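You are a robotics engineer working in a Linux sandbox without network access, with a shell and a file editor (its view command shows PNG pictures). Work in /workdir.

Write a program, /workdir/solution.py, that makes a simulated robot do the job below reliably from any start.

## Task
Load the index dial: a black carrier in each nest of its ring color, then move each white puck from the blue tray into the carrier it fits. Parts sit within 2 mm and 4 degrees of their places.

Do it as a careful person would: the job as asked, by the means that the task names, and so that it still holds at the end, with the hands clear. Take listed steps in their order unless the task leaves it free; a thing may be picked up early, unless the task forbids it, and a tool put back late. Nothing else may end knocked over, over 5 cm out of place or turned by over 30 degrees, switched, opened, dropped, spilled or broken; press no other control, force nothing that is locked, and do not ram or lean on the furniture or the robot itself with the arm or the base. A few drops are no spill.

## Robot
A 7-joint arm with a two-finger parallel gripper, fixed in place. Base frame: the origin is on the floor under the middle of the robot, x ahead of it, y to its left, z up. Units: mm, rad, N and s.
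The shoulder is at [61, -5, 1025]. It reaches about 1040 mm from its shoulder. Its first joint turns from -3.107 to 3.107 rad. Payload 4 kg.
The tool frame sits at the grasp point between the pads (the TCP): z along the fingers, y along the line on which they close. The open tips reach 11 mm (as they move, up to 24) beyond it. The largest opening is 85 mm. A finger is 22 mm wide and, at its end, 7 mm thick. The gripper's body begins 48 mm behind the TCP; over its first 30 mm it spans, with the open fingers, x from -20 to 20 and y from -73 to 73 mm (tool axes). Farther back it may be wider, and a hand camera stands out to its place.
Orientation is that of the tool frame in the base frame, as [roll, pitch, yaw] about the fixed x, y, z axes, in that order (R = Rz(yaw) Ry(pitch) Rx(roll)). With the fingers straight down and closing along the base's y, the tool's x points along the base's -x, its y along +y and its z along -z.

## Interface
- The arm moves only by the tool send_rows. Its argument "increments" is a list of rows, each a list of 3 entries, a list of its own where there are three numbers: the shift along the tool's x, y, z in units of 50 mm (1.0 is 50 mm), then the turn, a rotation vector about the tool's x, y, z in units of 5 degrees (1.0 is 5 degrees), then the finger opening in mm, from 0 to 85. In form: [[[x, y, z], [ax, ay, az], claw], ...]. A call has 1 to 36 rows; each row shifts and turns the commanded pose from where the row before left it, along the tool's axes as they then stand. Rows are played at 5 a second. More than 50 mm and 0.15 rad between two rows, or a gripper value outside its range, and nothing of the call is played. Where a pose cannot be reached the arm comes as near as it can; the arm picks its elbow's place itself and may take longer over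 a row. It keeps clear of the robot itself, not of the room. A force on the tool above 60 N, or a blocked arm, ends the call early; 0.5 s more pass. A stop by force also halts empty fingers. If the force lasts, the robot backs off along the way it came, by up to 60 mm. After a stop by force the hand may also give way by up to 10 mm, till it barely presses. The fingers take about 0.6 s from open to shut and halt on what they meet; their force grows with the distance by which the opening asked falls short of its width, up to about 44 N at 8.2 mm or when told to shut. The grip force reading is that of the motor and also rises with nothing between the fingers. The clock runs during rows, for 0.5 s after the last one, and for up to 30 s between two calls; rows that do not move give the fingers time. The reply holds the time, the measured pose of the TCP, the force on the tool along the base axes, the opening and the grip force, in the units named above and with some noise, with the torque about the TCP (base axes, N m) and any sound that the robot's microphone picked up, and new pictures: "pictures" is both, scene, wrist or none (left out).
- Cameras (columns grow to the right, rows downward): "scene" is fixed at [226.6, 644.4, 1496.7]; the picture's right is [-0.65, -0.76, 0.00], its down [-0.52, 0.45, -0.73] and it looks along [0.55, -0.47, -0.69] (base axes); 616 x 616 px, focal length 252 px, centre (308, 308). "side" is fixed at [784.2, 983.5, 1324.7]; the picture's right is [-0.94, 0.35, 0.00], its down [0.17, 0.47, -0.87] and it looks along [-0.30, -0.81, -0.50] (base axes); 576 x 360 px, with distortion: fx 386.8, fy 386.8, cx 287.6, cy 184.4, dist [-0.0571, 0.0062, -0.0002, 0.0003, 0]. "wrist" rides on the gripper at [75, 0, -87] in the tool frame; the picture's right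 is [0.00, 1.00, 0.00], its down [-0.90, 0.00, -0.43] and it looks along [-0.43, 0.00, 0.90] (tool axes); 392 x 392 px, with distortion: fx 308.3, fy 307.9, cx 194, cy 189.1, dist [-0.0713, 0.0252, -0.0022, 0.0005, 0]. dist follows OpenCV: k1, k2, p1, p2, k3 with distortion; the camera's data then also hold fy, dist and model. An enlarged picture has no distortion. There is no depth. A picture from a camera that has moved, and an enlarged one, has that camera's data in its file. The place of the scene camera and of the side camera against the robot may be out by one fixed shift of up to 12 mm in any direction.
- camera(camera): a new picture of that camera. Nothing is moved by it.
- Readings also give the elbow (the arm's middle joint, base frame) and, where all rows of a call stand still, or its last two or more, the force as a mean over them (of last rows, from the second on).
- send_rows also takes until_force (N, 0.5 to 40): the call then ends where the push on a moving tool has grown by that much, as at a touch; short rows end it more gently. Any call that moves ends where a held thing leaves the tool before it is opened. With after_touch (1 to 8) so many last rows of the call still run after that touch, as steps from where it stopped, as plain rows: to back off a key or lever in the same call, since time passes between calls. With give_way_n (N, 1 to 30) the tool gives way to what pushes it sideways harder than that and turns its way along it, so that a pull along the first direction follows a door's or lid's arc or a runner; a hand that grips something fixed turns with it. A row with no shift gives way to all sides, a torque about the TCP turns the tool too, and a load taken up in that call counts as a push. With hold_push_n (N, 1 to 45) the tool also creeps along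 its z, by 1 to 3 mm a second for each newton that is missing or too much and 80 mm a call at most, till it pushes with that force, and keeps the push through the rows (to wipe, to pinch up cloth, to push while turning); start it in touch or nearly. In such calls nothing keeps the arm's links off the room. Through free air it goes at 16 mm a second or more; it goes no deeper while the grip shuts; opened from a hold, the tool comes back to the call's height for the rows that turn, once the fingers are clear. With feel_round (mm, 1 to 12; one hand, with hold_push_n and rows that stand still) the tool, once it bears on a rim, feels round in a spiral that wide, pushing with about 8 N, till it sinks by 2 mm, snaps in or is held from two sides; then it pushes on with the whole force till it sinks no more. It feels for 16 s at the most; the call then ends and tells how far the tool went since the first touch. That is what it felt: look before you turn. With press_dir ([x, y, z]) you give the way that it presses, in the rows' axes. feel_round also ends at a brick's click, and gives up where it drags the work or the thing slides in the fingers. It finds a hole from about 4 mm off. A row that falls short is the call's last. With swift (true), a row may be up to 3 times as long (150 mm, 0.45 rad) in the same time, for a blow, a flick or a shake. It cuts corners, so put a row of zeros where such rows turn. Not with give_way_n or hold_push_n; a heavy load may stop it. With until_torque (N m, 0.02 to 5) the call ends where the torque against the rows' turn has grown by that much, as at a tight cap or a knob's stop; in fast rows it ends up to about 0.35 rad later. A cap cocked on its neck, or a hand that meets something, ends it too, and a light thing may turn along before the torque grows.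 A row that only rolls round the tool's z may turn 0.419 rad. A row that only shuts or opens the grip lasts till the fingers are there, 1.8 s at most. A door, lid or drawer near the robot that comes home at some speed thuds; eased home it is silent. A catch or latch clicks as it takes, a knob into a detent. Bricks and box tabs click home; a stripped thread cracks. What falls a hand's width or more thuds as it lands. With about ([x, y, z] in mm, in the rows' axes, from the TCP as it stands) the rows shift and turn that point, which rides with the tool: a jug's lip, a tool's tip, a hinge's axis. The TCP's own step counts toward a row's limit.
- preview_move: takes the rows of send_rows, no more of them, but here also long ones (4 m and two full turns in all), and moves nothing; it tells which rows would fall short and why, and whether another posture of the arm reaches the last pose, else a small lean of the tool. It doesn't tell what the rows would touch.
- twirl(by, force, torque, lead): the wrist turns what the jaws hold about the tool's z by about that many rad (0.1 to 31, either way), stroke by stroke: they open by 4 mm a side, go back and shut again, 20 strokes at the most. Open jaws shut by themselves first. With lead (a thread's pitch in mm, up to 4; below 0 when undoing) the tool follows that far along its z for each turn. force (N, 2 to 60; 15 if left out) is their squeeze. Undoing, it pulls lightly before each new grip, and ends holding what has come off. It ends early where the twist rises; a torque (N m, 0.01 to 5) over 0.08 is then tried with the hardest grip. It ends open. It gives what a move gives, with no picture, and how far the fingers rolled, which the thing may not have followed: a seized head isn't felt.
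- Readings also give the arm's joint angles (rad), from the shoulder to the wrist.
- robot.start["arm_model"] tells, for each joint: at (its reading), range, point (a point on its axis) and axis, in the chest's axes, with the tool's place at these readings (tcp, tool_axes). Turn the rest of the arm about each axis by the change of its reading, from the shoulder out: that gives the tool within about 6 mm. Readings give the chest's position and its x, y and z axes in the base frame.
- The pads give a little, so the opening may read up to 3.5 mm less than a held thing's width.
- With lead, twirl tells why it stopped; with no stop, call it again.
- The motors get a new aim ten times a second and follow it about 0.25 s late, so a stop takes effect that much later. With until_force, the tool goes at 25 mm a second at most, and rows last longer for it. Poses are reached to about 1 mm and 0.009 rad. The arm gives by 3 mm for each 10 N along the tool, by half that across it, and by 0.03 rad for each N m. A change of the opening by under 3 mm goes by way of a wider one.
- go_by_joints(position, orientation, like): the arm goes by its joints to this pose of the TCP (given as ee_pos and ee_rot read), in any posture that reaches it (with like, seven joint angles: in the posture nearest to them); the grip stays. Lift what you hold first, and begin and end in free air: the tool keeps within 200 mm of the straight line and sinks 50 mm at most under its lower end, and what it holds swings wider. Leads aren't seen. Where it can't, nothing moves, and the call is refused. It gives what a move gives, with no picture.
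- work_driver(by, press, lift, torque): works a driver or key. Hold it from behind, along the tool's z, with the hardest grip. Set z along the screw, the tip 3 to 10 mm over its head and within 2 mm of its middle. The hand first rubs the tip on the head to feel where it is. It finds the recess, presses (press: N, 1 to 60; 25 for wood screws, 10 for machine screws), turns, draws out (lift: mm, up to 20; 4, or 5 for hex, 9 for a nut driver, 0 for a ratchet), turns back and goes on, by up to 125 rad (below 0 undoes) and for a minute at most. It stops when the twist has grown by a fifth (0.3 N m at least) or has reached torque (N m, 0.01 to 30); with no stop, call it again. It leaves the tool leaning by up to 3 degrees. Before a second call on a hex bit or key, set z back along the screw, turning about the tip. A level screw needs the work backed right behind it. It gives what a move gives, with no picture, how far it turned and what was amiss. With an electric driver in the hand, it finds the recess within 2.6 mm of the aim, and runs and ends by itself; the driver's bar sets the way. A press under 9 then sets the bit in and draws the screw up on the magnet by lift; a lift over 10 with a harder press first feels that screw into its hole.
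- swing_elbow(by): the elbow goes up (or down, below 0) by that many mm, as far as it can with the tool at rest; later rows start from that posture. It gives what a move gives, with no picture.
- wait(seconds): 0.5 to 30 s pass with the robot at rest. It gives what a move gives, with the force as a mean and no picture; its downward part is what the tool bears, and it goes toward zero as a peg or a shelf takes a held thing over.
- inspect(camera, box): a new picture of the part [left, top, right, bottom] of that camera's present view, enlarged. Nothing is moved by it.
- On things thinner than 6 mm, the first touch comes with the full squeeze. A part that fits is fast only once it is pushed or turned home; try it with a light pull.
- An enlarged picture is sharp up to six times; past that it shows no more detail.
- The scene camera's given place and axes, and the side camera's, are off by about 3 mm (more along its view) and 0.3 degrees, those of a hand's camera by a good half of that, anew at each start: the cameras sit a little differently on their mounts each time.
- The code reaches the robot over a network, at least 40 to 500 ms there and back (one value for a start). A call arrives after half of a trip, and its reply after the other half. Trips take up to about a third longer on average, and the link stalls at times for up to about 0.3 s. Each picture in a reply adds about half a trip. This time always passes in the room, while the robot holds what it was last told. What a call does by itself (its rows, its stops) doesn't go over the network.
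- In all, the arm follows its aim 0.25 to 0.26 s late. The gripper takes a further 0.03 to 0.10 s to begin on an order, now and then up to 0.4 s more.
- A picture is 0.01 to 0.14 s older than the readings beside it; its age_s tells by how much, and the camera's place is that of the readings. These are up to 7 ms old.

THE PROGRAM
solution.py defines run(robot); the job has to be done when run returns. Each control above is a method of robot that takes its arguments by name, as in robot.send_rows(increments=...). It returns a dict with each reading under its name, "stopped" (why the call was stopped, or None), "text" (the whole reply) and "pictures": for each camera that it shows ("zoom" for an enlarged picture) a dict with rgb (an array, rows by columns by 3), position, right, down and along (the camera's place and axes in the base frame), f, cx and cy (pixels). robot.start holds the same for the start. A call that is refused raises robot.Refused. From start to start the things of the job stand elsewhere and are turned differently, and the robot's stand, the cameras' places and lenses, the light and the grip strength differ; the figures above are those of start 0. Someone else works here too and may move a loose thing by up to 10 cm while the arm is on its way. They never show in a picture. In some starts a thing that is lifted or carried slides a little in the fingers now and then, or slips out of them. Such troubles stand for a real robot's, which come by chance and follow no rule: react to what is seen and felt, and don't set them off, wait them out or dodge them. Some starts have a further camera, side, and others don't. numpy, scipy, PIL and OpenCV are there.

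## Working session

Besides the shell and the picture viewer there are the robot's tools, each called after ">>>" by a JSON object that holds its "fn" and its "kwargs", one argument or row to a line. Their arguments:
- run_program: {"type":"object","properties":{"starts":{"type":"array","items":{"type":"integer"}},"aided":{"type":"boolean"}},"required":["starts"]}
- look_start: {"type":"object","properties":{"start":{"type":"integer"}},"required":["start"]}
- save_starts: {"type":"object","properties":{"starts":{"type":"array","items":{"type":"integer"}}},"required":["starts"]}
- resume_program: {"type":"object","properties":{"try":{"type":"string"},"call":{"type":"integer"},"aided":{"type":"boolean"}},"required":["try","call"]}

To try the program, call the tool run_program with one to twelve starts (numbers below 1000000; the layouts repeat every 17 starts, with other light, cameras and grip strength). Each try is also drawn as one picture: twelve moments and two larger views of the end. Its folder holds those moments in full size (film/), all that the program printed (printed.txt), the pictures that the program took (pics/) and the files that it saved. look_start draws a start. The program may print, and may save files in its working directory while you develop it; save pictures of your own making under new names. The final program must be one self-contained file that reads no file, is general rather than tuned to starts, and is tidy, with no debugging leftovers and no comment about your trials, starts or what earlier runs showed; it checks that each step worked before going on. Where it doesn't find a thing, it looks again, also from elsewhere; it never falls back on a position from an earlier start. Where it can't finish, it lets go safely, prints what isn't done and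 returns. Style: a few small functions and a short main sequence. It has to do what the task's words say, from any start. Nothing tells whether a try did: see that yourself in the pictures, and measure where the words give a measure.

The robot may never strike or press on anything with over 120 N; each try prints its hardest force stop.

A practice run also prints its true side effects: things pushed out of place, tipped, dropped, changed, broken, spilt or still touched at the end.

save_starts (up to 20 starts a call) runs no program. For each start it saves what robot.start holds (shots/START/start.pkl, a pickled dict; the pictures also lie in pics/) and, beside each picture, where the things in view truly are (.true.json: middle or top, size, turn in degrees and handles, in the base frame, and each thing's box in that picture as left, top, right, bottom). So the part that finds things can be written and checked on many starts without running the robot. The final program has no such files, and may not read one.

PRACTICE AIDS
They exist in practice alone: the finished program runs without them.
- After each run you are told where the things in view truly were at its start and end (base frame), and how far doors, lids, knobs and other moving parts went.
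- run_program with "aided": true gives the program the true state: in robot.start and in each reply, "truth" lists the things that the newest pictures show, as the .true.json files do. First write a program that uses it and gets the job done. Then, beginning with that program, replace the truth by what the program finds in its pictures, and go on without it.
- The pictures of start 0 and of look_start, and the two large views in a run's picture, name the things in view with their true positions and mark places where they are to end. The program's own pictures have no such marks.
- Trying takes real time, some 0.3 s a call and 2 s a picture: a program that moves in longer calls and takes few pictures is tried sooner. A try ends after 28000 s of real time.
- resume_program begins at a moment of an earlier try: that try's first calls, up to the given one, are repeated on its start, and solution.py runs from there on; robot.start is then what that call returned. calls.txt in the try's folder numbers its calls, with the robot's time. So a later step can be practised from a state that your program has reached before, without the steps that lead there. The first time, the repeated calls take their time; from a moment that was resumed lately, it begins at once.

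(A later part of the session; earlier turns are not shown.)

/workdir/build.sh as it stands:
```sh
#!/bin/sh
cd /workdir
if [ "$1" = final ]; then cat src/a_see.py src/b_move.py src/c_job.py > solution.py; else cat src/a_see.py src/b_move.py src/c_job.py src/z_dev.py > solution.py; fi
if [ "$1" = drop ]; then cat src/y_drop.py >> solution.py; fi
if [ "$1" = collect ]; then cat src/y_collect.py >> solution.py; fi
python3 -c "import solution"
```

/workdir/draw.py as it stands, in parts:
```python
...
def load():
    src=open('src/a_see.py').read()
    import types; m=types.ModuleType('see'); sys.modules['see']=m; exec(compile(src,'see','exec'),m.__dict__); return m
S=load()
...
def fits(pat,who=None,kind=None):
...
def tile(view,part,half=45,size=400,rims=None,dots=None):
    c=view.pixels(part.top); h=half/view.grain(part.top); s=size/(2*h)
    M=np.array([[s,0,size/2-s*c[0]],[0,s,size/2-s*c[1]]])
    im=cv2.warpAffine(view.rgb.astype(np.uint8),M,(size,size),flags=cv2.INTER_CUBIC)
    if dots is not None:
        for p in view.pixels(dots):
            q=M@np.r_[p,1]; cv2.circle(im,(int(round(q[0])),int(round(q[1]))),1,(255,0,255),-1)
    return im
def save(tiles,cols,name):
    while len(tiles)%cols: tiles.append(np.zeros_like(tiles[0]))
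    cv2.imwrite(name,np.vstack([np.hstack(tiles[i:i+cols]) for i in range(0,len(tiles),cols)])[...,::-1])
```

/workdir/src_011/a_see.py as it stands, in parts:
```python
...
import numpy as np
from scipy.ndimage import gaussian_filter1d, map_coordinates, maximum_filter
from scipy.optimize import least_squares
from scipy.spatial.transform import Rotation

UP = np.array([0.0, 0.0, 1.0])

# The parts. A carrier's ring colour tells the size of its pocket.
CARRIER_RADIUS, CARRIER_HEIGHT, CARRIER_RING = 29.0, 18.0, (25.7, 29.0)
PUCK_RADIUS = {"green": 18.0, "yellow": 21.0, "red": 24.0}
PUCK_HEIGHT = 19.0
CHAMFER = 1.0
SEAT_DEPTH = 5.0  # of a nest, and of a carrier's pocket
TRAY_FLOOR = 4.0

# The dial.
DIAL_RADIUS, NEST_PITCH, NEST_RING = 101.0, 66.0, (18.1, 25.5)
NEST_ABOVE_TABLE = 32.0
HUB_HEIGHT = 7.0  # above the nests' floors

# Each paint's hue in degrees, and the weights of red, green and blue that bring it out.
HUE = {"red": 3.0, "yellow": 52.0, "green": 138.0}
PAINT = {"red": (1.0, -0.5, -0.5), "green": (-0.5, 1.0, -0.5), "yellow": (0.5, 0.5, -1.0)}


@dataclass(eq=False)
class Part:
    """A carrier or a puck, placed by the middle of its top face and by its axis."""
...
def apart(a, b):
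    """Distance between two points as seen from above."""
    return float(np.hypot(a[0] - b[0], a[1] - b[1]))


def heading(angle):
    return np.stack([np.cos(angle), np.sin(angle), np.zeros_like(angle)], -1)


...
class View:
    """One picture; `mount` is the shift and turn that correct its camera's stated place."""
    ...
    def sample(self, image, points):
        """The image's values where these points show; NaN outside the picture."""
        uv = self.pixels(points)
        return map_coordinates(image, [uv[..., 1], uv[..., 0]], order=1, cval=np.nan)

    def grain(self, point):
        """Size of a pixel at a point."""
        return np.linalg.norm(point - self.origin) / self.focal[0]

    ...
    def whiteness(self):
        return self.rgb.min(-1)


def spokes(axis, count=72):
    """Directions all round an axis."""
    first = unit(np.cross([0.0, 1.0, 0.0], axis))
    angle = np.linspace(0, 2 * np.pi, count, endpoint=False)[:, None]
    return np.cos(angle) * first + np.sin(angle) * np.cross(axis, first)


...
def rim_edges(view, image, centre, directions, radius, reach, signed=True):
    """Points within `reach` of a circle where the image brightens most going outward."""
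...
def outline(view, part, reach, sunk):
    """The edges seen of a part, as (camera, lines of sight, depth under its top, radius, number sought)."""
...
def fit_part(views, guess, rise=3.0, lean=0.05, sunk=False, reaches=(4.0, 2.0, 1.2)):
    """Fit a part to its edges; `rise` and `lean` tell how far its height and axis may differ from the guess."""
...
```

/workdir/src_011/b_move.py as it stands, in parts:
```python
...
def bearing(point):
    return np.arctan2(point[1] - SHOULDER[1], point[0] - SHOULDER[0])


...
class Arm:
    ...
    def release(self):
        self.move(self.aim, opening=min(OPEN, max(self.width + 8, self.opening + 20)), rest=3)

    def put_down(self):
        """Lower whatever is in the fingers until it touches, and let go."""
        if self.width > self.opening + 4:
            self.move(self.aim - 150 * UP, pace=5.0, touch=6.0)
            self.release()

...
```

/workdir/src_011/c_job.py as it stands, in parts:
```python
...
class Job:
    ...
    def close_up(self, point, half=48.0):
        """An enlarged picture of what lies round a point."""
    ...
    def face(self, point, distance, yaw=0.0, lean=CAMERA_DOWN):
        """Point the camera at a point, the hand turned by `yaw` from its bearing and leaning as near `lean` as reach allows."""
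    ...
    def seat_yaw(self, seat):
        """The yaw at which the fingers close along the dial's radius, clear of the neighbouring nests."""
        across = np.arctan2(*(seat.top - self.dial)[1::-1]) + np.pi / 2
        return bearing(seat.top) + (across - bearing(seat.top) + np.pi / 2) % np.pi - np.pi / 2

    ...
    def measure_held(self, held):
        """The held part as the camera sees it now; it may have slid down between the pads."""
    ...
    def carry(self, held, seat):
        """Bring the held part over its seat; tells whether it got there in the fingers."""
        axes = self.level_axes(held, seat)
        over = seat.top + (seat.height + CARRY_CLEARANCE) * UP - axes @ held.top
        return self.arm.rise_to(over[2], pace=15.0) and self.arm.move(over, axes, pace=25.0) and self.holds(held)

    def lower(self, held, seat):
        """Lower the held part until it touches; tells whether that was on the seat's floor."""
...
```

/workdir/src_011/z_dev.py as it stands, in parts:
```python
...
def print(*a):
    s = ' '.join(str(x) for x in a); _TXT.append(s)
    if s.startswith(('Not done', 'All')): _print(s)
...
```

```bash
cd /workdir && cat > ex5.py <<'E'
from draw import *
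T=[]
for run,n,who,views,g,r,t,kw in fits('013*',('seen_seated',),'puck'):
    if g.colour=='red' and n in (277,266,290):
        for v in views:
            pts=[]
            for o,rays,d,rad,cnt in S.outline(v,r,1.2,True):
                pts.append(o+rays)
            T.append(tile(v,r,half=34,size=560,dots=np.vstack(pts)))
save(T,2,'t_edges.png')
E
python3 ex5.py; sed -n '/^  *5[0-9] /p;/^  *6[0-9] /p;/!! 63/p' runs/013_start42/dev.txt | cut -c1-170; echo; sed -n '/^  *3[23][0-9] /p;/^  *34[0-9] /p' runs/013_start33/dev.txt | cut -c1-170
```

```text
    51 seen_seated c g [505.  -68.  845.3] t0.4 m1.00 d [0.7 0.  0.5]  true-d [ 0.  -0.   0.3] t0
  51 92 seen_seated True
    53 find c y [615.7  69.4 811. ] t0.0 m1.00 d [-0.1 -0.1 -1.8]  true-d [ 0.7  0.4 -2. ] t0
  53 94 choose_grip yaw 22 lean 0 j [0.178, 0.415, 0.077, 1.92, -0.087, 0.367, 0.079]
    55 see_again c y [615.7  69.1 812.6] t0.2 m1.00 d [ 0.  -0.3  1.6]  true-d [ 0.7  0.1 -0.4] t0
    58 see_again c y [616.   69.  812.8] t0.1 m1.00 d [ 0.3 -0.1  0.2]  true-d [ 1.  -0.  -0.2] t0
  60 105 pick c y [-0.3  0.   8.8] t0.2 m1.00 w 57.7
  62 108 place False
  !! 63 send_rows 109.0 [562.5, -36.5, 884.0] 46.1 ['stopped in row 1: the held thing left the tool; the commanded pose is now the measured one']
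    65 find c y [576.9 -24.5 848.8] t0.2 m1.00 d [-0.3  0.3 -0.1]  true-d [ 0.8 -0.4 -1.2] t0
  65 112 choose_grip yaw 82 lean 0 j [0.009, 0.354, 0.105, 2.129, -0.19, 0.215, 0.19]
    67 see_again c y [576.7 -24.8 849.9] t0.1 m1.00 d [-0.2 -0.3  1.1]  true-d [ 0.7 -0.7 -0.1] t0
    69 see_again c y [576.6 -24.6 849.7] t0.1 m1.00 d [-0.1  0.1 -0.2]  true-d [ 0.6 -0.6 -0.3] t0

  321 466 lower True gap [ 0.5 -0.5  0.2]
  322 468 place True
    327 seen_seated p r [547.6 -36.3 860.5] t5.4 m0.81 d [ 0.6 -0.9  1.7]  true-d [-0.2 -1.1  2.1] t0
  327 473 seen_seated False
    329 find p r [547.7 -36.5 858.5] t0.3 m1.00 d [-0.  -0.1 -2.2]  true-d [-0.3 -0.5  0. ] t0
  329 474 choose_grip yaw -53 lean 0 j [-0.363, 0.255, -0.342, 2.084, 0.251, 0.384, -0.237]
    331 see_again p r [546.8 -35.7 858.9] t2.0 m0.85 d [-0.9  0.8  0.3]  true-d [-1.   0.   0.4] t0
    336 see_again p r [546.5 -35.4 859.1] t3.8 m0.78 d [-0.2  0.3  0.2]  true-d [-1.   0.2  0.6] t0
  337 485 pick p r [-0.7  0.   9.5] t2.3 m0.85 w 47.8
  339 487 place False
    342 find p r [547.4 -35.5 858.8] t0.4 m1.00 d [ 0.3  0.  -1.9]  true-d [ 0.4 -0.5  0.3] t0
  342 490 choose_grip yaw -60 lean 0 j [-0.26, 0.339, -0.229, 2.162, 0.405, 0.218, -0.393]
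    344 see_again p r [546.8 -35.  859.1] t0.6 m0.88 d [-0.7  0.4  0.3]  true-d [-0.1 -0.1  0.6] t0
    349 see_again p r [547.1 -34.8 858.8] t0.2 m0.85 d [ 0.3  0.3 -0.3]  true-d [0.1 0.3 0.3] t0
```

View /workdir/t_edges.png

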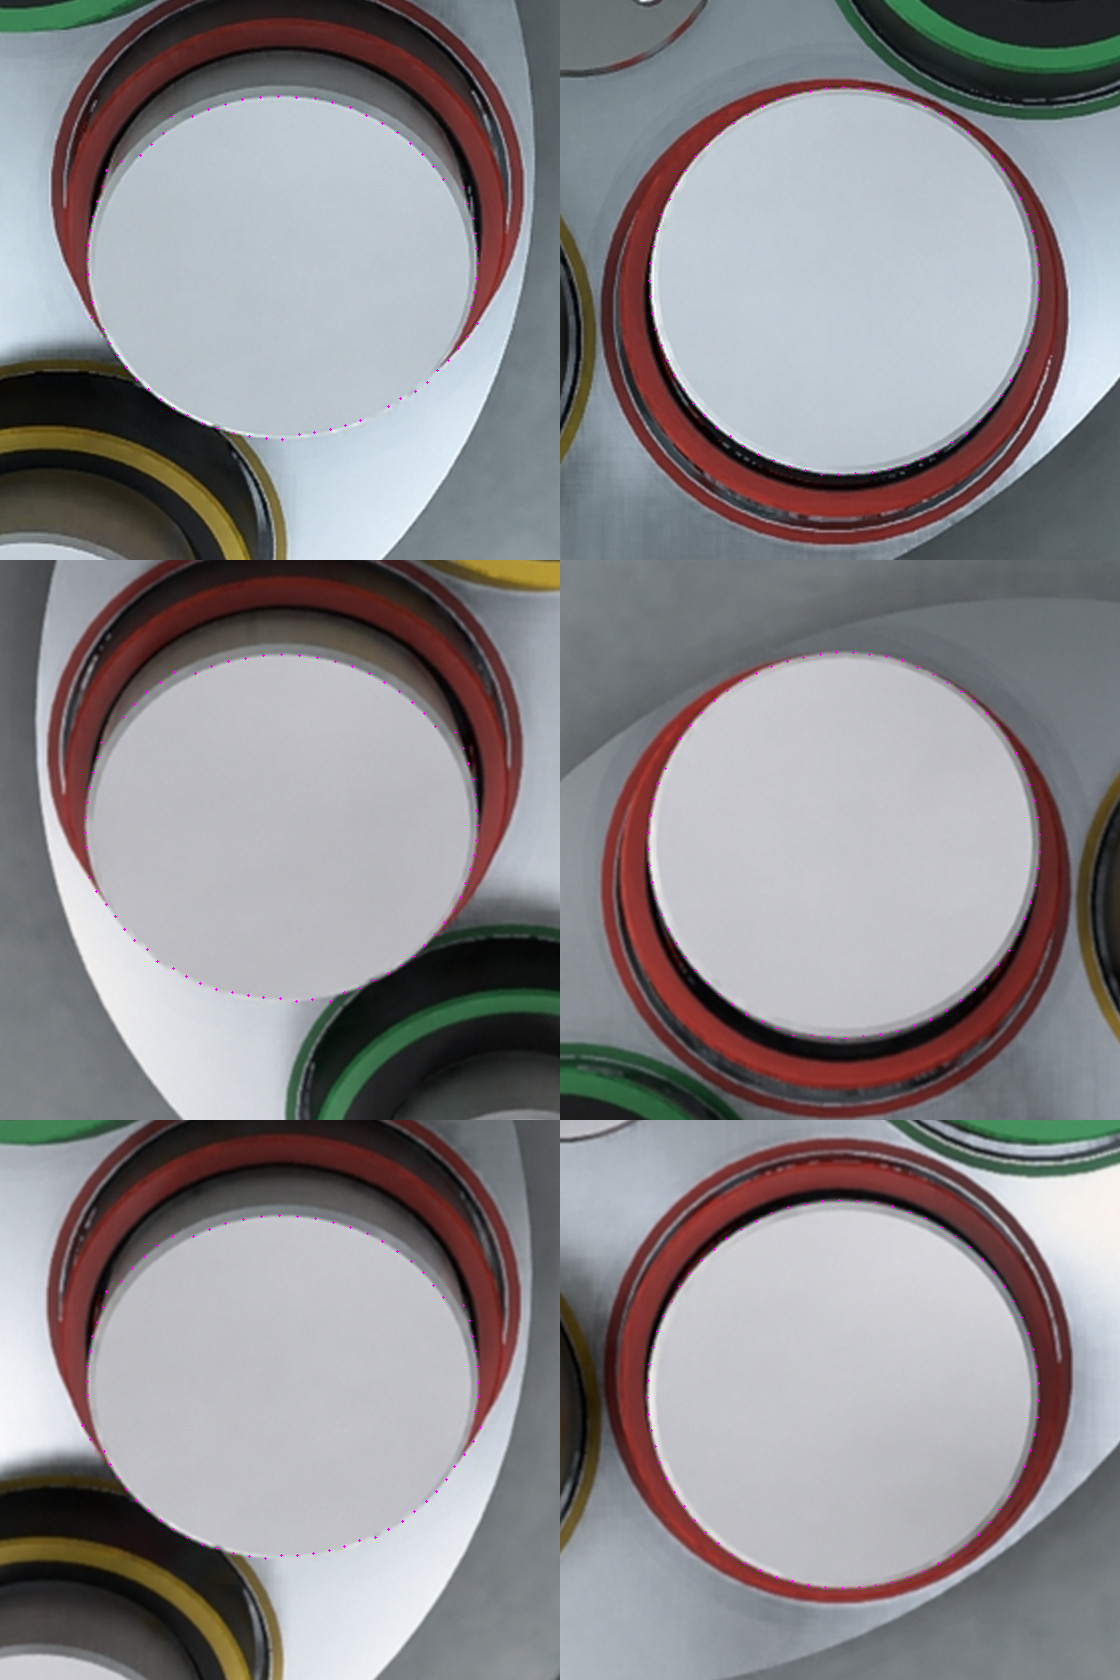

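```bash
cd /workdir && cat > ex6.py <<'E'
from draw import *
from multiprocessing import Pool
import os
if not os.path.exists('seat_data.pkl'):
    D=[]
    for pat in ('008*','010*','013*'):
        for run,n,who,views,g,r,t,kw in fits(pat,('seen_seated','check_dial'),'puck'):
            if t: D.append((run,n,who,[(v.picture,v.origin,v.axes) for v in views],g.__dict__,t))
    pickle.dump(D,open('seat_data.pkl','wb'))
D=pickle.load(open('seat_data.pkl','rb'))
def mk(p):
    v=S.View(p[0],np.zeros(6)); v.origin,v.axes=p[1],p[2]; return v
orig=S.outline
def variant(mode):
    def outline(view,part,reach,sunk):
        around=S.spokes(part.axis); image=view.whiteness()
        facing=around@(view.origin-part.top)>part.radius
        rims=[(around[~facing],1.0,part.radius)]
        if facing.any() and mode!='drop':
            rims.append((around[facing],)+{'cur':(1.0,part.radius),'inner':(0.0,part.radius-1),'mid':(0.5,part.radius-0.5)}[mode])
        out=[]
        for directions,depth,radius in rims:
            centre=part.top-depth*part.axis
            e=S.rim_edges(view,image,centre,directions,radius,reach,signed=False)
            out.append((view.origin,e-view.origin,depth,radius,len(directions)))
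        return out
    return outline
MODES=['cur','inner','mid','drop']
def job(i):
    run,n,who,P,g,t=D[i]; V=[mk(p) for p in P]; g=S.Part(**g); R=[]
    for m in MODES:
        S.outline=variant(m); r=S.fit_part(V,g,lean=0.1,sunk=True)
        R.append([S.apart(r.top,g.top),r.top[2]-g.top[2],np.degrees(r.tilt),r.match])
    return R
if __name__=='__main__':
    with Pool(2) as P: R=np.array(P.map(job,range(len(D))))
    np.set_printoptions(precision=2)
    for who in ('seen_seated','check_dial'):
        k=np.array([d[2]==who and d[5]['tilt']%180==0 for d in D]); print(who,k.sum())
        for j,m in enumerate(MODES):
            r=R[k,j]; print('  %6s xy'%m,np.percentile(r[:,0],[50,95,100]),'dz',np.percentile(r[:,1],[0,5,50,95,100]),'tilt',np.percentile(r[:,2],[50,95,100]),'m',np.percentile(r[:,3],[0,5,50]))
E
time python3 ex6.py
```

```text
seen_seated 125
     cur xy [0.82 1.41 1.68] dz [-1.05 -0.59  0.16  1.33  2.47] tilt [0.81 4.55 6.02] m [0.65 0.72 0.9 ]
   inner xy [1.11 1.77 1.96] dz [-1.89 -1.2  -0.3   0.61  1.53] tilt [3.98 7.29 8.21] m [0.49 0.55 0.69]
     mid xy [0.87 1.54 1.87] dz [-1.53 -1.02 -0.18  0.97  1.98] tilt [2.46 4.45 5.04] m [0.53 0.59 0.76]
    drop xy [0.92 1.74 2.1 ] dz [-0.87 -0.46  0.18  0.75  3.66] tilt [1.74 6.17 9.38] m [0.56 0.85 0.94]
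check_dial 120
     cur xy [0.85 1.54 1.84] dz [-0.42 -0.28  0.12  0.8   1.27] tilt [0.53 2.89 4.38] m [0.6  0.7  0.86]
   inner xy [0.95 1.87 2.28] dz [-1.33 -1.19 -0.58  0.05  0.4 ] tilt [5.34 6.09 6.56] m [0.52 0.58 0.68]
     mid xy [0.91 1.67 1.9 ] dz [-0.84 -0.73 -0.34  0.31  0.7 ] tilt [2.72 3.28 3.78] m [0.53 0.63 0.75]
    drop xy [0.9  1.58 1.89] dz [-0.98 -0.54 -0.02  0.78  2.24] tilt [1.82 4.75 6.99] m [0.6  0.72 0.94]
real	0m29.472s
user	0m56.116s
sys	0m0.837s
```

```bash
cd /workdir && python3 - <<'E'
s=open('ex6.py').read()
s=s.replace("MODES=['cur','inner','mid','drop']","""
from scipy.ndimage import gaussian_filter1d
def rim_edges2(view,image,centre,directions,radius,reach,axis,power):
    step=0.1; blur=max(0.25,0.7*view.grain(centre))
    radii=radius+np.arange(-reach-blur,reach+blur,step)
    points=centre+directions[:,None]*radii[None,:,None]
    sl=[np.abs(np.nan_to_num(gaussian_filter1d(view.sample(image,p),blur/step,axis=1,order=1,mode='nearest')))*blur/step for p in (points,points+(axis-directions)[:,None])]
    slope=(sl[0]**power+sl[1]**power)**(1/power) if power else np.sqrt(sl[0]*sl[1])*2
    best=slope.argmax(1)
    clear=(best>blur/step)&(best<len(radii)-1-blur/step)&(slope.max(1)>2.0)
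    return points[np.arange(len(points)),best][clear]
def twin(power,wall):
    def outline(view,part,reach,sunk):
        around=S.spokes(part.axis); image=view.whiteness()
        f=around@(view.origin-part.top)-part.radius
        centre=part.top-part.axis
        e=S.rim_edges(view,image,centre,around[f<=0],part.radius,reach,signed=False)
        out=[(view.origin,e-view.origin,1.0,part.radius,(f<=0).sum())]
        if (f>wall).any():
            e=rim_edges2(view,image,centre,around[f>wall],part.radius,reach,part.axis,power)
            out.append((view.origin,e-view.origin,1.0,part.radius,(f>wall).sum()))
        return out
    return outline
MODES=[(1,0),(0.5,0),(0,0),(1,30),(0.5,30)]""").replace("S.outline=variant(m)","S.outline=twin(*m)").replace("'  %6s xy'%m","'  %10s xy'%str(m)")
open('ex7.py','w').write(s)
E
time python3 ex7.py
```

```text
seen_seated 125
      (1, 0) xy [0.82 1.57 1.8 ] dz [-1.81 -0.86  0.07  0.75  1.59] tilt [0.71 3.86 6.82] m [0.54 0.68 0.88]
    (0.5, 0) xy [0.82 1.56 1.8 ] dz [-1.79 -0.89  0.08  0.78  1.59] tilt [0.68 3.87 6.9 ] m [0.54 0.69 0.86]
      (0, 0) xy [0.82 1.55 1.8 ] dz [-1.87 -0.88  0.06  0.77  1.58] tilt [0.75 3.57 6.88] m [0.53 0.68 0.86]
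     (1, 30) xy [0.81 1.56 1.98] dz [-1.77 -0.75  0.1   0.83  1.55] tilt [0.66 4.56 6.99] m [0.56 0.76 0.94]
   (0.5, 30) xy [0.81 1.56 1.98] dz [-1.76 -0.74  0.1   0.82  1.55] tilt [0.66 4.29 7.06] m [0.56 0.76 0.94]
check_dial 120
      (1, 0) xy [0.83 1.56 1.84] dz [-0.98 -0.59 -0.03  0.7   0.85] tilt [0.84 4.44 5.47] m [0.56 0.64 0.78]
    (0.5, 0) xy [0.82 1.57 1.78] dz [-0.76 -0.59 -0.07  0.7   0.81] tilt [1.09 3.89 4.52] m [0.57 0.63 0.77]
      (0, 0) xy [0.87 1.59 1.83] dz [-0.68 -0.58 -0.1   0.66  0.82] tilt [1.51 3.32 3.87] m [0.57 0.64 0.77]
     (1, 30) xy [0.8  1.56 1.84] dz [-1.03 -0.56 -0.03  0.71  0.85] tilt [0.72 4.72 5.54] m [0.64 0.7  0.87]
   (0.5, 30) xy [0.81 1.57 1.78] dz [-0.79 -0.57 -0.04  0.71  0.85] tilt [0.79 3.68 4.89] m [0.64 0.7  0.86]
real	0m36.187s
user	1m10.926s
sys	0m0.347s
```

```bash
cd /workdir && cat > src/y_collect.py <<'E'


# ---- development: set parts down off-centre first, and record views of good and bad seats
_REC = []
_rng = np.random.default_rng()
_missed = set()
def _record(job, seat):
    P = []
    for yaw, lean in ((job.seat_yaw(seat) - bearing(seat.top), 0.0), (0.0, 0.8), (1.3, 0.1), (1.3, -0.1), (0.0, -0.1), (-1.3, -0.1), (-1.3, 0.1)):
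        job.face(seat.top, 200, yaw, lean); P.append(job.close_up(seat.top).picture)
    th = [t for t in _SPY.truth if 'test ' + seat.kind in t['name']]
    t = min(th, key=lambda t: apart(t['centre'], seat.top))
    _REC.append(dict(pictures=P, mount=job.mount, seat=seat.__dict__, true=t))
    print('REC', seat.kind, seat.colour, np.array(t['centre']) - seat.centre, t['tilt'])
    _pk.dump(_REC, open('seats.pkl', 'wb'))
_place = Job.place
def _place2(self, held, seat):
    if id(seat) not in _missed and (seat.kind == 'puck' or _rng.random() < 0.35):
        _missed.add(id(seat))
        off = replace(seat, top=seat.top + _rng.uniform(2.5, 5.5) * heading(np.float64(_rng.uniform(0, 6.28))))
        if not self.carry(held, off): self.arm.put_down(); return False
        self.lower(self.measure_held(held), off); self.arm.release(); _record(self, seat)
        return True
    r = _place(self, held, seat)
    if r and seat.kind == 'puck': _record(self, seat)
    return r
Job.place = _place2
E
./build.sh collect
```

```text
(no output)
```

>>> {"fn": "run_program", "kwargs": {
  "starts": [33,42,43,44,45],
  "aided": true
}}

```text
start 33: the program ran to its end; ended at 884 s after 610 calls; force stops 0; side effects: none; picture: runs/014_start33/film.png
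truly, at the start (base frame, mm): small test carrier middle [495.0, 360.0, 804.0], turned 37.0 degrees; small test puck middle [571.0, -217.0, 808.0], turned -80.0 degrees; medium test carrier middle [525.0, 116.0, 804.0], turned 138.0 degrees; medium test puck middle [662.0, -276.0, 808.0], turned -80.0 degrees; large test carrier middle [594.0, 436.0, 804.0], turned -171.0 degrees; large test puck middle [559.0, -144.0, 808.0], turned -80.0 degrees; small test carrier middle [666.0, 298.0, 804.0], turned 137.0 degrees; small test puck middle [653.0, -136.0, 808.0], turned -17.0 degrees; medium test carrier middle [761.0, 35.0, 804.0], turned 70.0 degrees; medium test puck middle [626.0, -201.0, 808.0], turned -82.0 degrees; large test carrier middle [573.0, 251.0, 804.0], turned -97.0 degrees; large test puck middle [570.0, -301.0, 808.0], turned 29.0 degrees
truly, at the end (base frame, mm): small test carrier middle [605.0, 63.0, 836.0], turned 35.0 degrees; small test puck middle [605.0, -68.0, 849.0], turned -55.0 degrees; medium test carrier middle [547.0, 31.0, 836.0], turned 164.0 degrees; medium test puck middle [661.0, -35.0, 849.0], turned 40.0 degrees; large test carrier middle [661.0, 30.0, 836.0], turned 90.0 degrees; large test puck middle [662.0, 30.0, 849.0], turned -88.0 degrees; small test carrier middle [604.0, -68.0, 836.0], turned 110.0 degrees; small test puck middle [604.0, 63.0, 849.0], turned -15.0 degrees; medium test carrier middle [662.0, -35.0, 836.0], turned 149.0 degrees; medium test puck middle [547.0, 31.0, 849.0], turned -19.0 degrees; large test carrier middle [547.0, -36.0, 836.0], turned 155.0 degrees; large test puck middle [547.0, -37.0, 849.0], turned -36.0 degrees; infeed tray middle [610.0, -208.0, 800.0], turned -80.0 degrees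; notepad middle [815.0, -130.0, 799.0], turned -87.0 degrees; rubber stamp middle [820.0, -310.0, 834.0], turned -90.0 degrees; bench scale tare button middle [954.0, -165.0, 814.0], slid to -0.0 (shut 0.0, open 2.0)
truly, parts that move: emergency stop knob slides from 0 (shut) to 8 (open) mm: 0 at the start, 0 to 0 on the way, 0 at the end; bench scale tare button slides from 0 (shut) to 2 (open) mm: -0 at the start, -0 to -0 on the way, -0 at the end

start 42: the program ran to its end; ended at 814 s after 604 calls; force stops 0; side effects: none; picture: runs/014_start42/film.png
truly, at the start (base frame, mm): small test carrier middle [556.0, 180.0, 804.0], turned -19.0 degrees; small test puck middle [436.0, -255.0, 808.0], turned -90.0 degrees; medium test carrier middle [615.0, 69.0, 804.0], turned -110.0 degrees; medium test puck middle [522.0, -307.0, 808.0], turned 97.0 degrees; large test carrier middle [427.0, 435.0, 804.0], turned -20.0 degrees; large test puck middle [455.0, -174.0, 808.0], turned 17.0 degrees; small test carrier middle [510.0, 334.0, 804.0], turned -89.0 degrees; small test puck middle [515.0, -181.0, 808.0], turned -90.0 degrees; medium test carrier middle [445.0, 150.0, 804.0], turned 21.0 degrees; medium test puck middle [520.0, -242.0, 808.0], turned 94.0 degrees; large test carrier middle [428.0, 253.0, 804.0], turned -89.0 degrees; large test puck middle [436.0, -329.0, 808.0], turned -90.0 degrees; infeed tray middle [476.0, -252.0, 800.0], turned -90.0 degrees; notepad middle [715.0, -130.0, 799.0], turned -87.0 degrees
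truly, at the end (base frame, mm): small test carrier middle [505.0, 64.0, 836.0], turned -26.0 degrees; small test puck middle [504.0, -68.0, 849.0], turned -53.0 degrees; medium test carrier middle [562.0, -35.0, 836.0], turned -64.0 degrees; medium test puck middle [561.0, -34.0, 849.0], turned -173.0 degrees; large test carrier middle [562.0, 31.0, 836.0], turned -130.0 degrees; large test puck middle [562.0, 31.0, 849.0], turned 51.0 degrees; small test carrier middle [504.0, -68.0, 836.0], turned -130.0 degrees; small test puck middle [504.0, 64.0, 849.0], turned -72.0 degrees; medium test carrier middle [447.0, 31.0, 836.0], turned 44.0 degrees; medium test puck middle [447.0, 31.0, 849.0], turned -179.0 degrees; large test carrier middle [447.0, -34.0, 836.0], turned -169.0 degrees; large test puck middle [447.0, -35.0, 849.0], turned -66.0 degrees; notepad middle [715.0, -130.0, 799.0], turned -87.0 degrees; infeed tray middle [476.0, -252.0, 800.0], turned -90.0 degrees; rubber stamp middle [720.0, -310.0, 834.0], turned -90.0 degrees; bench scale tare button middle [854.0, -165.0, 814.0], slid to -0.0 (shut 0.0, open 2.0)
truly, parts that move: zero button slides from 0 (shut) to 4 (open) mm: -0 at the start, -0 to -0 on the way, -0 at the end; emergency stop knob slides from 0 (shut) to 8 (open) mm: 0 at the start, 0 to 0 on the way, 0 at the end; bench scale tare button slides from 0 (shut) to 2 (open) mm: -0 at the start, -0 to -0 on the way, -0 at the end

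start 43: the program ran to its end; ended at 831 s after 613 calls; force stops 0; side effects: none; picture: runs/014_start43/film.png
truly, at the start (base frame, mm): small test carrier middle [710.0, 71.0, 804.0], turned -8.0 degrees; small test puck middle [570.0, -337.0, 808.0], turned -102.0 degrees; medium test carrier middle [664.0, 301.0, 804.0], turned -144.0 degrees; medium test puck middle [633.0, -426.0, 808.0], turned -102.0 degrees; large test carrier middle [558.0, 317.0, 804.0], turned 143.0 degrees; large test puck middle [585.0, -265.0, 808.0], turned -102.0 degrees; small test carrier middle [651.0, 191.0, 804.0], turned 68.0 degrees; small test puck middle [645.0, -293.0, 808.0], turned 81.0 degrees; medium test carrier middle [539.0, 48.0, 804.0], turned 154.0 degrees; medium test puck middle [649.0, -365.0, 808.0], turned 26.0 degrees; large test carrier middle [534.0, 184.0, 804.0], turned -109.0 degrees; large test puck middle [555.0, -409.0, 808.0], turned -102.0 degrees
truly, at the end (base frame, mm): small test carrier middle [603.0, -168.0, 836.0], turned -6.0 degrees; small test puck middle [603.0, -169.0, 849.0], turned -68.0 degrees; medium test carrier middle [547.0, -69.0, 836.0], turned -115.0 degrees; medium test puck middle [661.0, -136.0, 849.0], turned 38.0 degrees; large test carrier middle [662.0, -70.0, 836.0], turned 49.0 degrees; large test puck middle [662.0, -70.0, 849.0], turned -84.0 degrees; small test carrier middle [604.0, -37.0, 836.0], turned 36.0 degrees; small test puck middle [604.0, -38.0, 849.0], turned 113.0 degrees; medium test carrier middle [662.0, -136.0, 836.0], turned 179.0 degrees; medium test puck middle [547.0, -70.0, 849.0], turned 113.0 degrees; large test carrier middle [547.0, -136.0, 836.0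], turned 155.0 degrees; large test puck middle [547.0, -136.0, 849.0], turned -75.0 degrees; infeed tray middle [609.0, -343.0, 800.0], turned -102.0 degrees; notepad middle [815.0, -230.0, 799.0], turned -87.0 degrees; rubber stamp middle [820.0, -410.0, 834.0], turned -90.0 degrees; bench scale tare button middle [954.0, -265.0, 814.0], slid to -0.0 (shut 0.0, open 2.0)
truly, parts that move: bench scale tare button slides from 0 (shut) to 2 (open) mm: -0 at the start, -0 to -0 on the way, -0 at the end; zero button slides from 0 (shut) to 4 (open) mm: -0 at the start, -0 to -0 on the way, -0 at the end; emergency stop knob slides from 0 (shut) to 8 (open) mm: 0 at the start, 0 to 0 on the way, 0 at the end

start 44: the program ran to its end; ended at 770 s after 487 calls; force stops 0; side effects: none; picture: runs/014_start44/film.png
truly, at the start (base frame, mm): small test carrier middle [609.0, 200.0, 804.0], turned 96.0 degrees; small test puck middle [575.0, -210.0, 808.0], turned -99.0 degrees; medium test carrier middle [514.0, 161.0, 804.0], turned 177.0 degrees; medium test puck middle [668.0, -285.0, 808.0], turned -105.0 degrees; large test carrier middle [643.0, 355.0, 804.0], turned -82.0 degrees; large test puck middle [586.0, -137.0, 808.0], turned -99.0 degrees; small test carrier middle [786.0, 209.0, 804.0], turned -4.0 degrees; small test puck middle [665.0, -150.0, 808.0], turned -99.0 degrees; medium test carrier middle [518.0, 314.0, 804.0], turned 144.0 degrees; medium test puck middle [654.0, -222.0, 808.0], turned -99.0 degrees; large test carrier middle [806.0, 18.0, 804.0], turned 112.0 degrees; large test puck middle [563.0, -282.0, 808.0], turned -99.0 degrees
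truly, at the end (base frame, mm): small test carrier middle [604.0, -69.0, 836.0], turned 78.0 degrees; small test puck middle [604.0, -69.0, 849.0], turned -80.0 degrees; medium test carrier middle [661.0, -34.0, 836.0], turned -144.0 degrees; medium test puck middle [662.0, -35.0, 849.0], turned 59.0 degrees; large test carrier middle [662.0, 31.0, 836.0], turned -166.0 degrees; large test puck middle [661.0, 31.0, 849.0], turned 161.0 degrees; small test carrier middle [604.0, 64.0, 836.0], turned -35.0 degrees; small test puck middle [605.0, 64.0, 849.0], turned -83.0 degrees; medium test carrier middle [547.0, 31.0, 836.0], turned -175.0 degrees; medium test puck middle [546.0, 31.0, 849.0], turned -20.0 degrees; large test carrier middle [546.0, -35.0, 836.0], turned 36.0 degrees; large test puck middle [546.0, -36.0, 849.0], turned -71.0 degrees; infeed tray middle [615.0, -214.0, 800.0], turned -99.0 degrees; notepad middle [815.0, -130.0, 799.0], turned -87.0 degrees; rubber stamp middle [820.0, -310.0, 834.0], turned -90.0 degrees; bench scale tare button middle [954.0, -165.0, 814.0], slid to -0.0 (shut 0.0, open 2.0)
truly, parts that move: bench scale tare button slides from 0 (shut) to 2 (open) mm: -0 at the start, -0 to -0 on the way, -0 at the end; zero button slides from 0 (shut) to 4 (open) mm: -0 at the start, -0 to -0 on the way, -0 at the end; read button slides from 0 (shut) to 4 (open) mm: -0 at the start, -0 to -0 on the way, -0 at the end

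start 45: the program ran to its end; ended at 680 s after 451 calls; force stops 0; side effects: none; picture: runs/014_start45/film.png
truly, at the start (base frame, mm): small test carrier middle [453.0, 479.0, 804.0], turned 74.0 degrees; small test puck middle [495.0, -202.0, 808.0], turned -89.0 degrees; medium test carrier middle [530.0, 212.0, 804.0], turned 50.0 degrees; medium test puck middle [577.0, -274.0, 808.0], turned -89.0 degrees; large test carrier middle [663.0, 368.0, 804.0], turned 49.0 degrees; large test puck middle [494.0, -129.0, 808.0], turned -89.0 degrees; small test carrier middle [569.0, 335.0, 804.0], turned -99.0 degrees; small test puck middle [574.0, -127.0, 808.0], turned -89.0 degrees; medium test carrier middle [583.0, 527.0, 804.0], turned -73.0 degrees; medium test puck middle [575.0, -201.0, 808.0], turned -89.0 degrees; large test carrier middle [477.0, 310.0, 804.0], turned -97.0 degrees; large test puck middle [497.0, -276.0, 808.0], turned -89.0 degrees; infeed tray middle [535.0, -199.0, 800.0], turned -89.0 degrees
truly, at the end (base frame, mm): small test carrier middle [555.0, 114.0, 836.0], turned 46.0 degrees; small test puck middle [495.0, -202.0, 808.0], turned -89.0 degrees; medium test carrier middle [612.0, 15.0, 836.0], turned 18.0 degrees; medium test puck middle [612.0, 15.0, 849.0], turned 44.0 degrees; large test carrier middle [612.0, 81.0, 836.0], turned -12.0 degrees; large test puck middle [612.0, 81.0, 849.0], turned -78.0 degrees; small test carrier middle [555.0, -18.0, 836.0], turned -103.0 degrees; small test puck middle [554.0, 114.0, 849.0], turned -83.0 degrees; medium test carrier middle [498.0, 81.0, 836.0], turned -27.0 degrees; medium test puck middle [497.0, 80.0, 849.0], turned -14.0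 degrees; large test carrier middle [497.0, 14.0, 836.0], turned -178.0 degrees; large test puck middle [499.0, 14.0, 852.0], turned -77.0 degrees; infeed tray middle [535.0, -199.0, 800.0], turned -89.0 degrees; notepad middle [765.0, -80.0, 799.0], turned -87.0 degrees; rubber stamp middle [770.0, -260.0, 834.0], turned -90.0 degrees
truly, parts that move: bench scale tare button slides from 0 (shut) to 2 (open) mm: -0 at the start, -0 to -0 on the way, -0 at the end; zero button slides from 0 (shut) to 4 (open) mm: -0 at the start, -0 to -0 on the way, -0 at the end; read button slides from 0 (shut) to 4 (open) mm: -0 at the start, -0 to -0 on the way, -0 at the end
Not done: no red puck could be seated. Not seated: red puck, green puck.
```

```bash
cd /workdir && grep -h REC runs/014*/dev.txt | awk '{printf "%s | ", substr($0,5)} NR%4==0 {print ""}'; echo; tail -42 runs/014_start45/dev.txt | cut -c1-140
```

```text
carrier red [1.1 3.3 3.3] 6 | puck green [-0.4 -0.5 -0.2] 0 | puck yellow [-0.1  0.3 -0.2] 0 | puck red [-1.5  1.7 -0.2] 0 | 
puck red [ 0.5 -0.3 -0.2] 0 | puck red [ 0.1  1.3 -0.2] 0 | puck red [ 0.1 -1.7 -0.2] 0 | puck yellow [ 4.8 -0.3  3.8] 10 | 
puck yellow [-0.2  0.7 -0.2] 0 | puck green [0.  1.5 2.8] 9 | puck green [ 1.   0.5 -0.2] 0 | carrier red [-1.2  3.1  2.5] 6 | 
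carrier red [-2.5 -3.8  2.5] 7 | puck green [-0.4  0.1 -1. ] 0 | puck yellow [-0.2  0.1 -1. ] 0 | puck red [-3.5 -2.8  3. ] 9 | 
puck red [ 0.5  0.2 -1. ] 0 | puck red [-0.2  0.1 -1. ] 0 | puck red [-0.2  0.1 -1. ] 0 | puck yellow [ 1.5 -0.8  2. ] 9 | 
puck yellow [-0.5  1.2 -1. ] 0 | puck green [-0.3  0.1 -1. ] 0 | carrier green [-2.5 -3.   2.7] 6 | carrier yellow [-3.1 -0.9  2.7] 6 | 
carrier red [1.6 0.8 2.7] 6 | carrier green [2.8 3.  2.7] 7 | puck green [-0.2 -2.  -0.8] 0 | puck red [ 0.6 -1.2 -0.8] 0 | 
puck yellow [-0.1 -0.9 -0.8] 0 | puck yellow [-0.6 -1.2 -0.8] 0 | puck red [2.7 0.1 2.2] 7 | puck red [-0.3 -0.9 -0.8] 0 | 
puck green [-1.5  1.   2.2] 9 | puck green [-1.5 -1.  -0.8] 0 | carrier green [1.7 2.1 3.3] 6 | carrier yellow [4.4 0.9 3.3] 7 | 
puck green [ 0.1  0.1 -0.2] 0 | puck yellow [-1.6 -0.1 -0.2] 0 | puck red [-0.9  0.4 -0.2] 0 | puck red [-1.3 -1.1 -0.2] 0 | 
puck yellow [ 0.4  0.4 -0.2] 0 | puck green [-0.3 -0.9 -0.2] 0 | puck green [-0.   0.3 -0.9] 0 | puck red [-0.4  2.   2.1] 7 | 
puck red [ 0.6  0.  -0.9] 0 | puck yellow [-0.  -0.4 -0.9] 0 | puck yellow [ 0.3  0.  -0.9] 0 | puck red [ 1.6 -0.4  2.1] 7 | 

    360 measure_held p y [609.   18.3 891.7] t1.2 m0.78 d [0.6 0.5 4.9]  true-d [-0.1  0.1 -0.8] t0
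    360 measure_held p y [609.   18.3 891.6] t1.2 m0.79 d [0.6 0.5 8.8]  true-d [-0.1  0.1 -0.9] t0
  360 549 measure_held slide [ 0.7  0.  -0.8] p y [ 0.   0.  11.3] t1.5 m0.79
  365 556 lower False gap [ 0.2 -0.4  4.8]
REC puck yellow [ 0.3  0.  -0.9] 0
    385 seen_seated p y [612.5  15.1 859.3] t0.5 m0.90 d [ 0.8  0.1 -0.1]  true-d [0.5 0.1 0.8] t0
  385 585 seen_seated True
    387 find p r [ 497.3 -275.1  817.5] t0.1 m0.97 d [ 0.3 -0.3 -0.9]  true-d [ 0.3  0.9 -0. ] t0
  387 588 choose_grip yaw -38 lean 0 j [-0.485, 0.325, 0.094, 2.044, -0.106, 0.333, 0.098]
    389 see_again p r [ 497.1 -275.3  817.5] t0.1 m0.90 d [-0.2 -0.2  0.1]  true-d [0.1 0.7 0. ] t0
    392 see_again p r [ 497.5 -275.3  817.6] t1.7 m0.85 d [0.3 0.  0. ]  true-d [0.3 0.9 0.1] t0
  393 598 pick p r [-0.2 -0.  10.4] t0.2 m0.90 w 48.0
    396 measure_held p r [500.2  11.8 893.5] t1.1 m0.78 d [ 0.5 -0.1 -0. ]  true-d [ 0.  -0.1  0. ] t0
    396 measure_held p r [500.2  11.8 893.5] t1.2 m0.76 d [ 0.5 -0.1  4. ]  true-d [ 0. -0.  0.] t0
    396 measure_held p r [500.1  11.9 893.3] t1.4 m0.81 d [ 0.4 -0.1  7.8]  true-d [-0.   0.  -0.2] t0
  396 603 measure_held slide [0.3 0.  0.2] p r [ 0.1 -0.  10.6] t1.7 m0.81
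  400 610 lower False gap [0.9 0.1 3.6]
REC puck red [ 1.6 -0.4  2.1] 7
    420 seen_seated p r [498.1  14.4 862.5] t7.7 m0.88 d [ 0.7 -0.   3.1]  true-d [ 0.1 -0.4  1.1] t7
  420 634 seen_seated False
    422 find p r [499.2  12.6 873.6] t12.8 m0.67 d [ 0.2 -1.6 12.2]  true-d [ 2.3 -1.3 12.3] t7
  422 636 choose_grip yaw -60 lean 0 j [0.143, 0.145, 0.129, 2.169, -0.051, 0.433, 0.052]
    424 see_again p r [501.4   9.7 876.2] t8.7 m0.44 d [ 2.2 -2.9  2.6]  true-d [ 3.8 -4.  14.8] t7
  424 639 pick None w 58.5
    426 find p r [499.5  12.2 875.3] t11.2 m0.58 d [ 0.6 -1.9 14. ]  true-d [ 2.3 -1.7 14. ] t7
    436 find p r [499.9  12.8 871.5] t0.5 m0.61 d [ 0.7 -1.4 10.2]  true-d [ 1.  -1.2 10.1] t7
  436 656 choose_grip yaw -60 lean 0 j [0.122, 0.15, 0.096, 2.161, -0.026, 0.436, 0.028]
    438 see_again p r [501.5   9.4 873.7] t6.7 m0.43 d [ 1.6 -3.5  2.2]  true-d [ 2.9 -3.6 12.3] t7
  438 660 pick None w 58.4
    440 find p r [499.3  12.5 875.4] t12.6 m0.62 d [ 0.4 -1.9 14.1]  true-d [ 2.3 -1.1 14.2] t7
  440 662 choose_grip yaw -60 lean 0 j [0.173, 0.129, 0.162, 2.147, -0.045, 0.475, 0.047]
    442 see_again p r [501.    9.2 875.5] t9.0 m0.43 d [ 1.8 -3.4  0. ]  true-d [ 3.4 -4.3 14.1] t7
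  442 666 pick None w 58.5
    444 find p r [499.6  12.4 875. ] t12.3 m0.65 d [ 0.6 -1.6 13.6]  true-d [ 2.5 -1.  13.7] t7
  444 669 choose_grip yaw -60 lean 0 j [0.169, 0.122, 0.152, 2.147, -0.033, 0.478, 0.035]
    446 see_again p r [500.4   9.  875.3] t10.7 m0.47 d [ 0.9 -3.4  0.4]  true-d [ 3.1 -4.3 14. ] t7
  446 672 pick None w 58.5
    448 find p r [500.4  12.1 875.9] t12.5 m0.68 d [ 1.3 -2.2 14.5]  true-d [ 3.  -0.6 14.6] t7
  448 675 choose_grip yaw -60 lean 0 j [0.147, 0.122, 0.134, 2.14, -0.037, 0.487, 0.038]
    450 see_again p r [502.3   9.2 877.1] t11.1 m0.29 d [ 1.9 -3.   1.2]  true-d [ 4.2 -3.2 15.8] t7
  450 678 pick None w 58.4
Not done: no red puck could be seated. Not seated: red puck, green puck.
```

```bash
cd /workdir && cat > ex8.py <<'E'
from draw import *
from multiprocessing import Pool
import glob
from scipy.ndimage import gaussian_filter1d
D=[d for f in sorted(glob.glob('runs/014*/seats.pkl')) for d in pickle.load(open(f,'rb'))]
def setw(w):
    def rim_edges(view,image,centre,directions,radius,reach,signed=True):
        step=0.1; blur=max(0.25,0.7*view.grain(centre))
        radii=radius+np.arange(-reach-blur,reach+blur,step)
        points=centre+directions[:,None]*radii[None,:,None]
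        slope=gaussian_filter1d(view.sample(image,points),blur/step,axis=1,order=1,mode='nearest')
        slope=np.nan_to_num(slope if signed else np.maximum(-slope,w*slope))*blur/step
        best=slope.argmax(1)
        clear=(best>blur/step)&(best<len(radii)-1-blur/step)&(slope.max(1)>2.0)
        return points[np.arange(len(points)),best][clear]
    S.rim_edges=rim_edges
SETS=[(1,(0,1)),(0.3,(0,1)),(0.3,(2,1,6)),(0.3,(3,1,5)),(0.3,(3,5)),(0.3,(3,4,5)),(0.3,(3,1,4,5)),(1,(2,1,6))]
def job(i):
    d=D[i]; V=[S.View(p,d['mount']) for p in d['pictures']]; g=S.Part(**d['seat']); R=[]
    for w,s in SETS:
        setw(w); r=S.fit_part([V[k] for k in s],g,lean=0.1,sunk=True)
        R.append([S.apart(r.top,g.top),r.top[2]-g.top[2],np.degrees(r.tilt),r.top[2]-g.top[2]+g.radius*np.sin(r.tilt),r.match])
    return R
if __name__=='__main__':
    with Pool(2) as P: R=np.array(P.map(job,range(len(D))))
    for kind in ('puck','carrier'):
      for j,m in enumerate(SETS):
        s=''
        for bad in (0,1):
            k=np.array([d['seat']['kind']==kind and (d['true']['tilt']>2)==bad for d in D])
            if k.any(): r=R[k,j]; s+=' || '+' '.join('%s %.1f..%.1f'%(n,r[:,c].min(),r[:,c].max()) for c,n in enumerate(('xy','dz','tilt','hi')))+' m%.2f'%r[:,4].min()
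        print(kind[0],'%-18s'%str(m).replace(' ',''),s)
E
time python3 ex8.py
```

```text
p (1,(0,1))           || xy 0.2..2.6 dz -0.7..2.0 tilt 0.1..5.4 hi -0.5..4.3 m0.54 || xy 0.4..3.1 dz 1.9..4.3 tilt 2.9..11.4 hi 3.6..9.0 m0.77
p (0.3,(0,1))         || xy 0.2..2.6 dz -1.0..2.3 tilt 0.1..5.0 hi -0.8..4.4 m0.53 || xy 0.4..3.1 dz 1.9..4.3 tilt 4.0..11.5 hi 4.2..9.1 m0.72
p (0.3,(2,1,6))       || xy 0.2..2.0 dz -0.2..0.9 tilt 0.2..2.4 hi 0.0..1.9 m0.60 || xy 0.4..2.8 dz 2.3..3.7 tilt 4.9..9.5 hi 4.5..7.2 m0.67
p (0.3,(3,1,5))       || xy 0.2..2.0 dz -0.3..0.6 tilt 0.1..1.5 hi -0.2..0.9 m0.60 || xy 0.6..2.9 dz 2.4..3.6 tilt 6.3..10.1 hi 5.1..7.2 m0.66
p (0.3,(3,5))         || xy 0.3..2.7 dz -0.1..1.4 tilt 0.0..4.4 hi -0.0..2.9 m0.39 || xy 0.4..2.4 dz 0.0..3.5 tilt 6.5..13.8 hi 4.5..8.5 m0.50
p (0.3,(3,4,5))       || xy 0.2..2.0 dz -0.1..1.0 tilt 0.0..3.4 hi -0.0..1.9 m0.39 || xy 0.5..2.6 dz 2.6..3.7 tilt 6.5..12.3 hi 5.3..8.2 m0.47
p (0.3,(3,1,4,5))     || xy 0.1..2.0 dz -0.2..0.7 tilt 0.0..0.8 hi -0.1..0.8 m0.58 || xy 0.5..2.8 dz 2.4..3.7 tilt 6.4..10.6 hi 5.2..7.6 m0.64
p (1,(2,1,6))         || xy 0.2..2.0 dz -0.1..1.6 tilt 0.2..5.4 hi 0.0..3.5 m0.60 || xy 0.4..2.8 dz 2.7..4.2 tilt 3.4..9.5 hi 4.5..7.7 m0.67
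c (1,(0,1))           || xy 1.2..3.5 dz 1.7..3.6 tilt 5.0..7.1 hi 4.8..6.8 m1.00
c (0.3,(0,1))         || xy 1.2..3.5 dz 1.7..3.6 tilt 5.0..7.1 hi 4.8..6.8 m1.00
c (0.3,(2,1,6))       || xy 1.4..3.4 dz 2.7..3.9 tilt 5.3..7.1 hi 5.4..6.9 m0.75
c (0.3,(3,1,5))       || xy 1.3..3.4 dz 2.6..3.6 tilt 5.4..6.8 hi 5.4..7.0 m0.71
c (0.3,(3,5))         || xy 1.4..3.6 dz 2.7..3.7 tilt 5.4..7.0 hi 5.4..7.2 m0.46
c (0.3,(3,4,5))       || xy 1.6..3.5 dz 2.6..3.6 tilt 5.4..7.3 hi 5.3..7.3 m0.74
c (0.3,(3,1,4,5))     || xy 1.4..3.4 dz 2.5..3.6 tilt 5.4..7.3 hi 5.2..7.2 m0.79
c (1,(2,1,6))         || xy 1.4..3.4 dz 2.7..3.9 tilt 5.3..7.1 hi 5.4..6.9 m0.75
real	0m16.610s
user	0m30.480s
sys	0m0.490s
```

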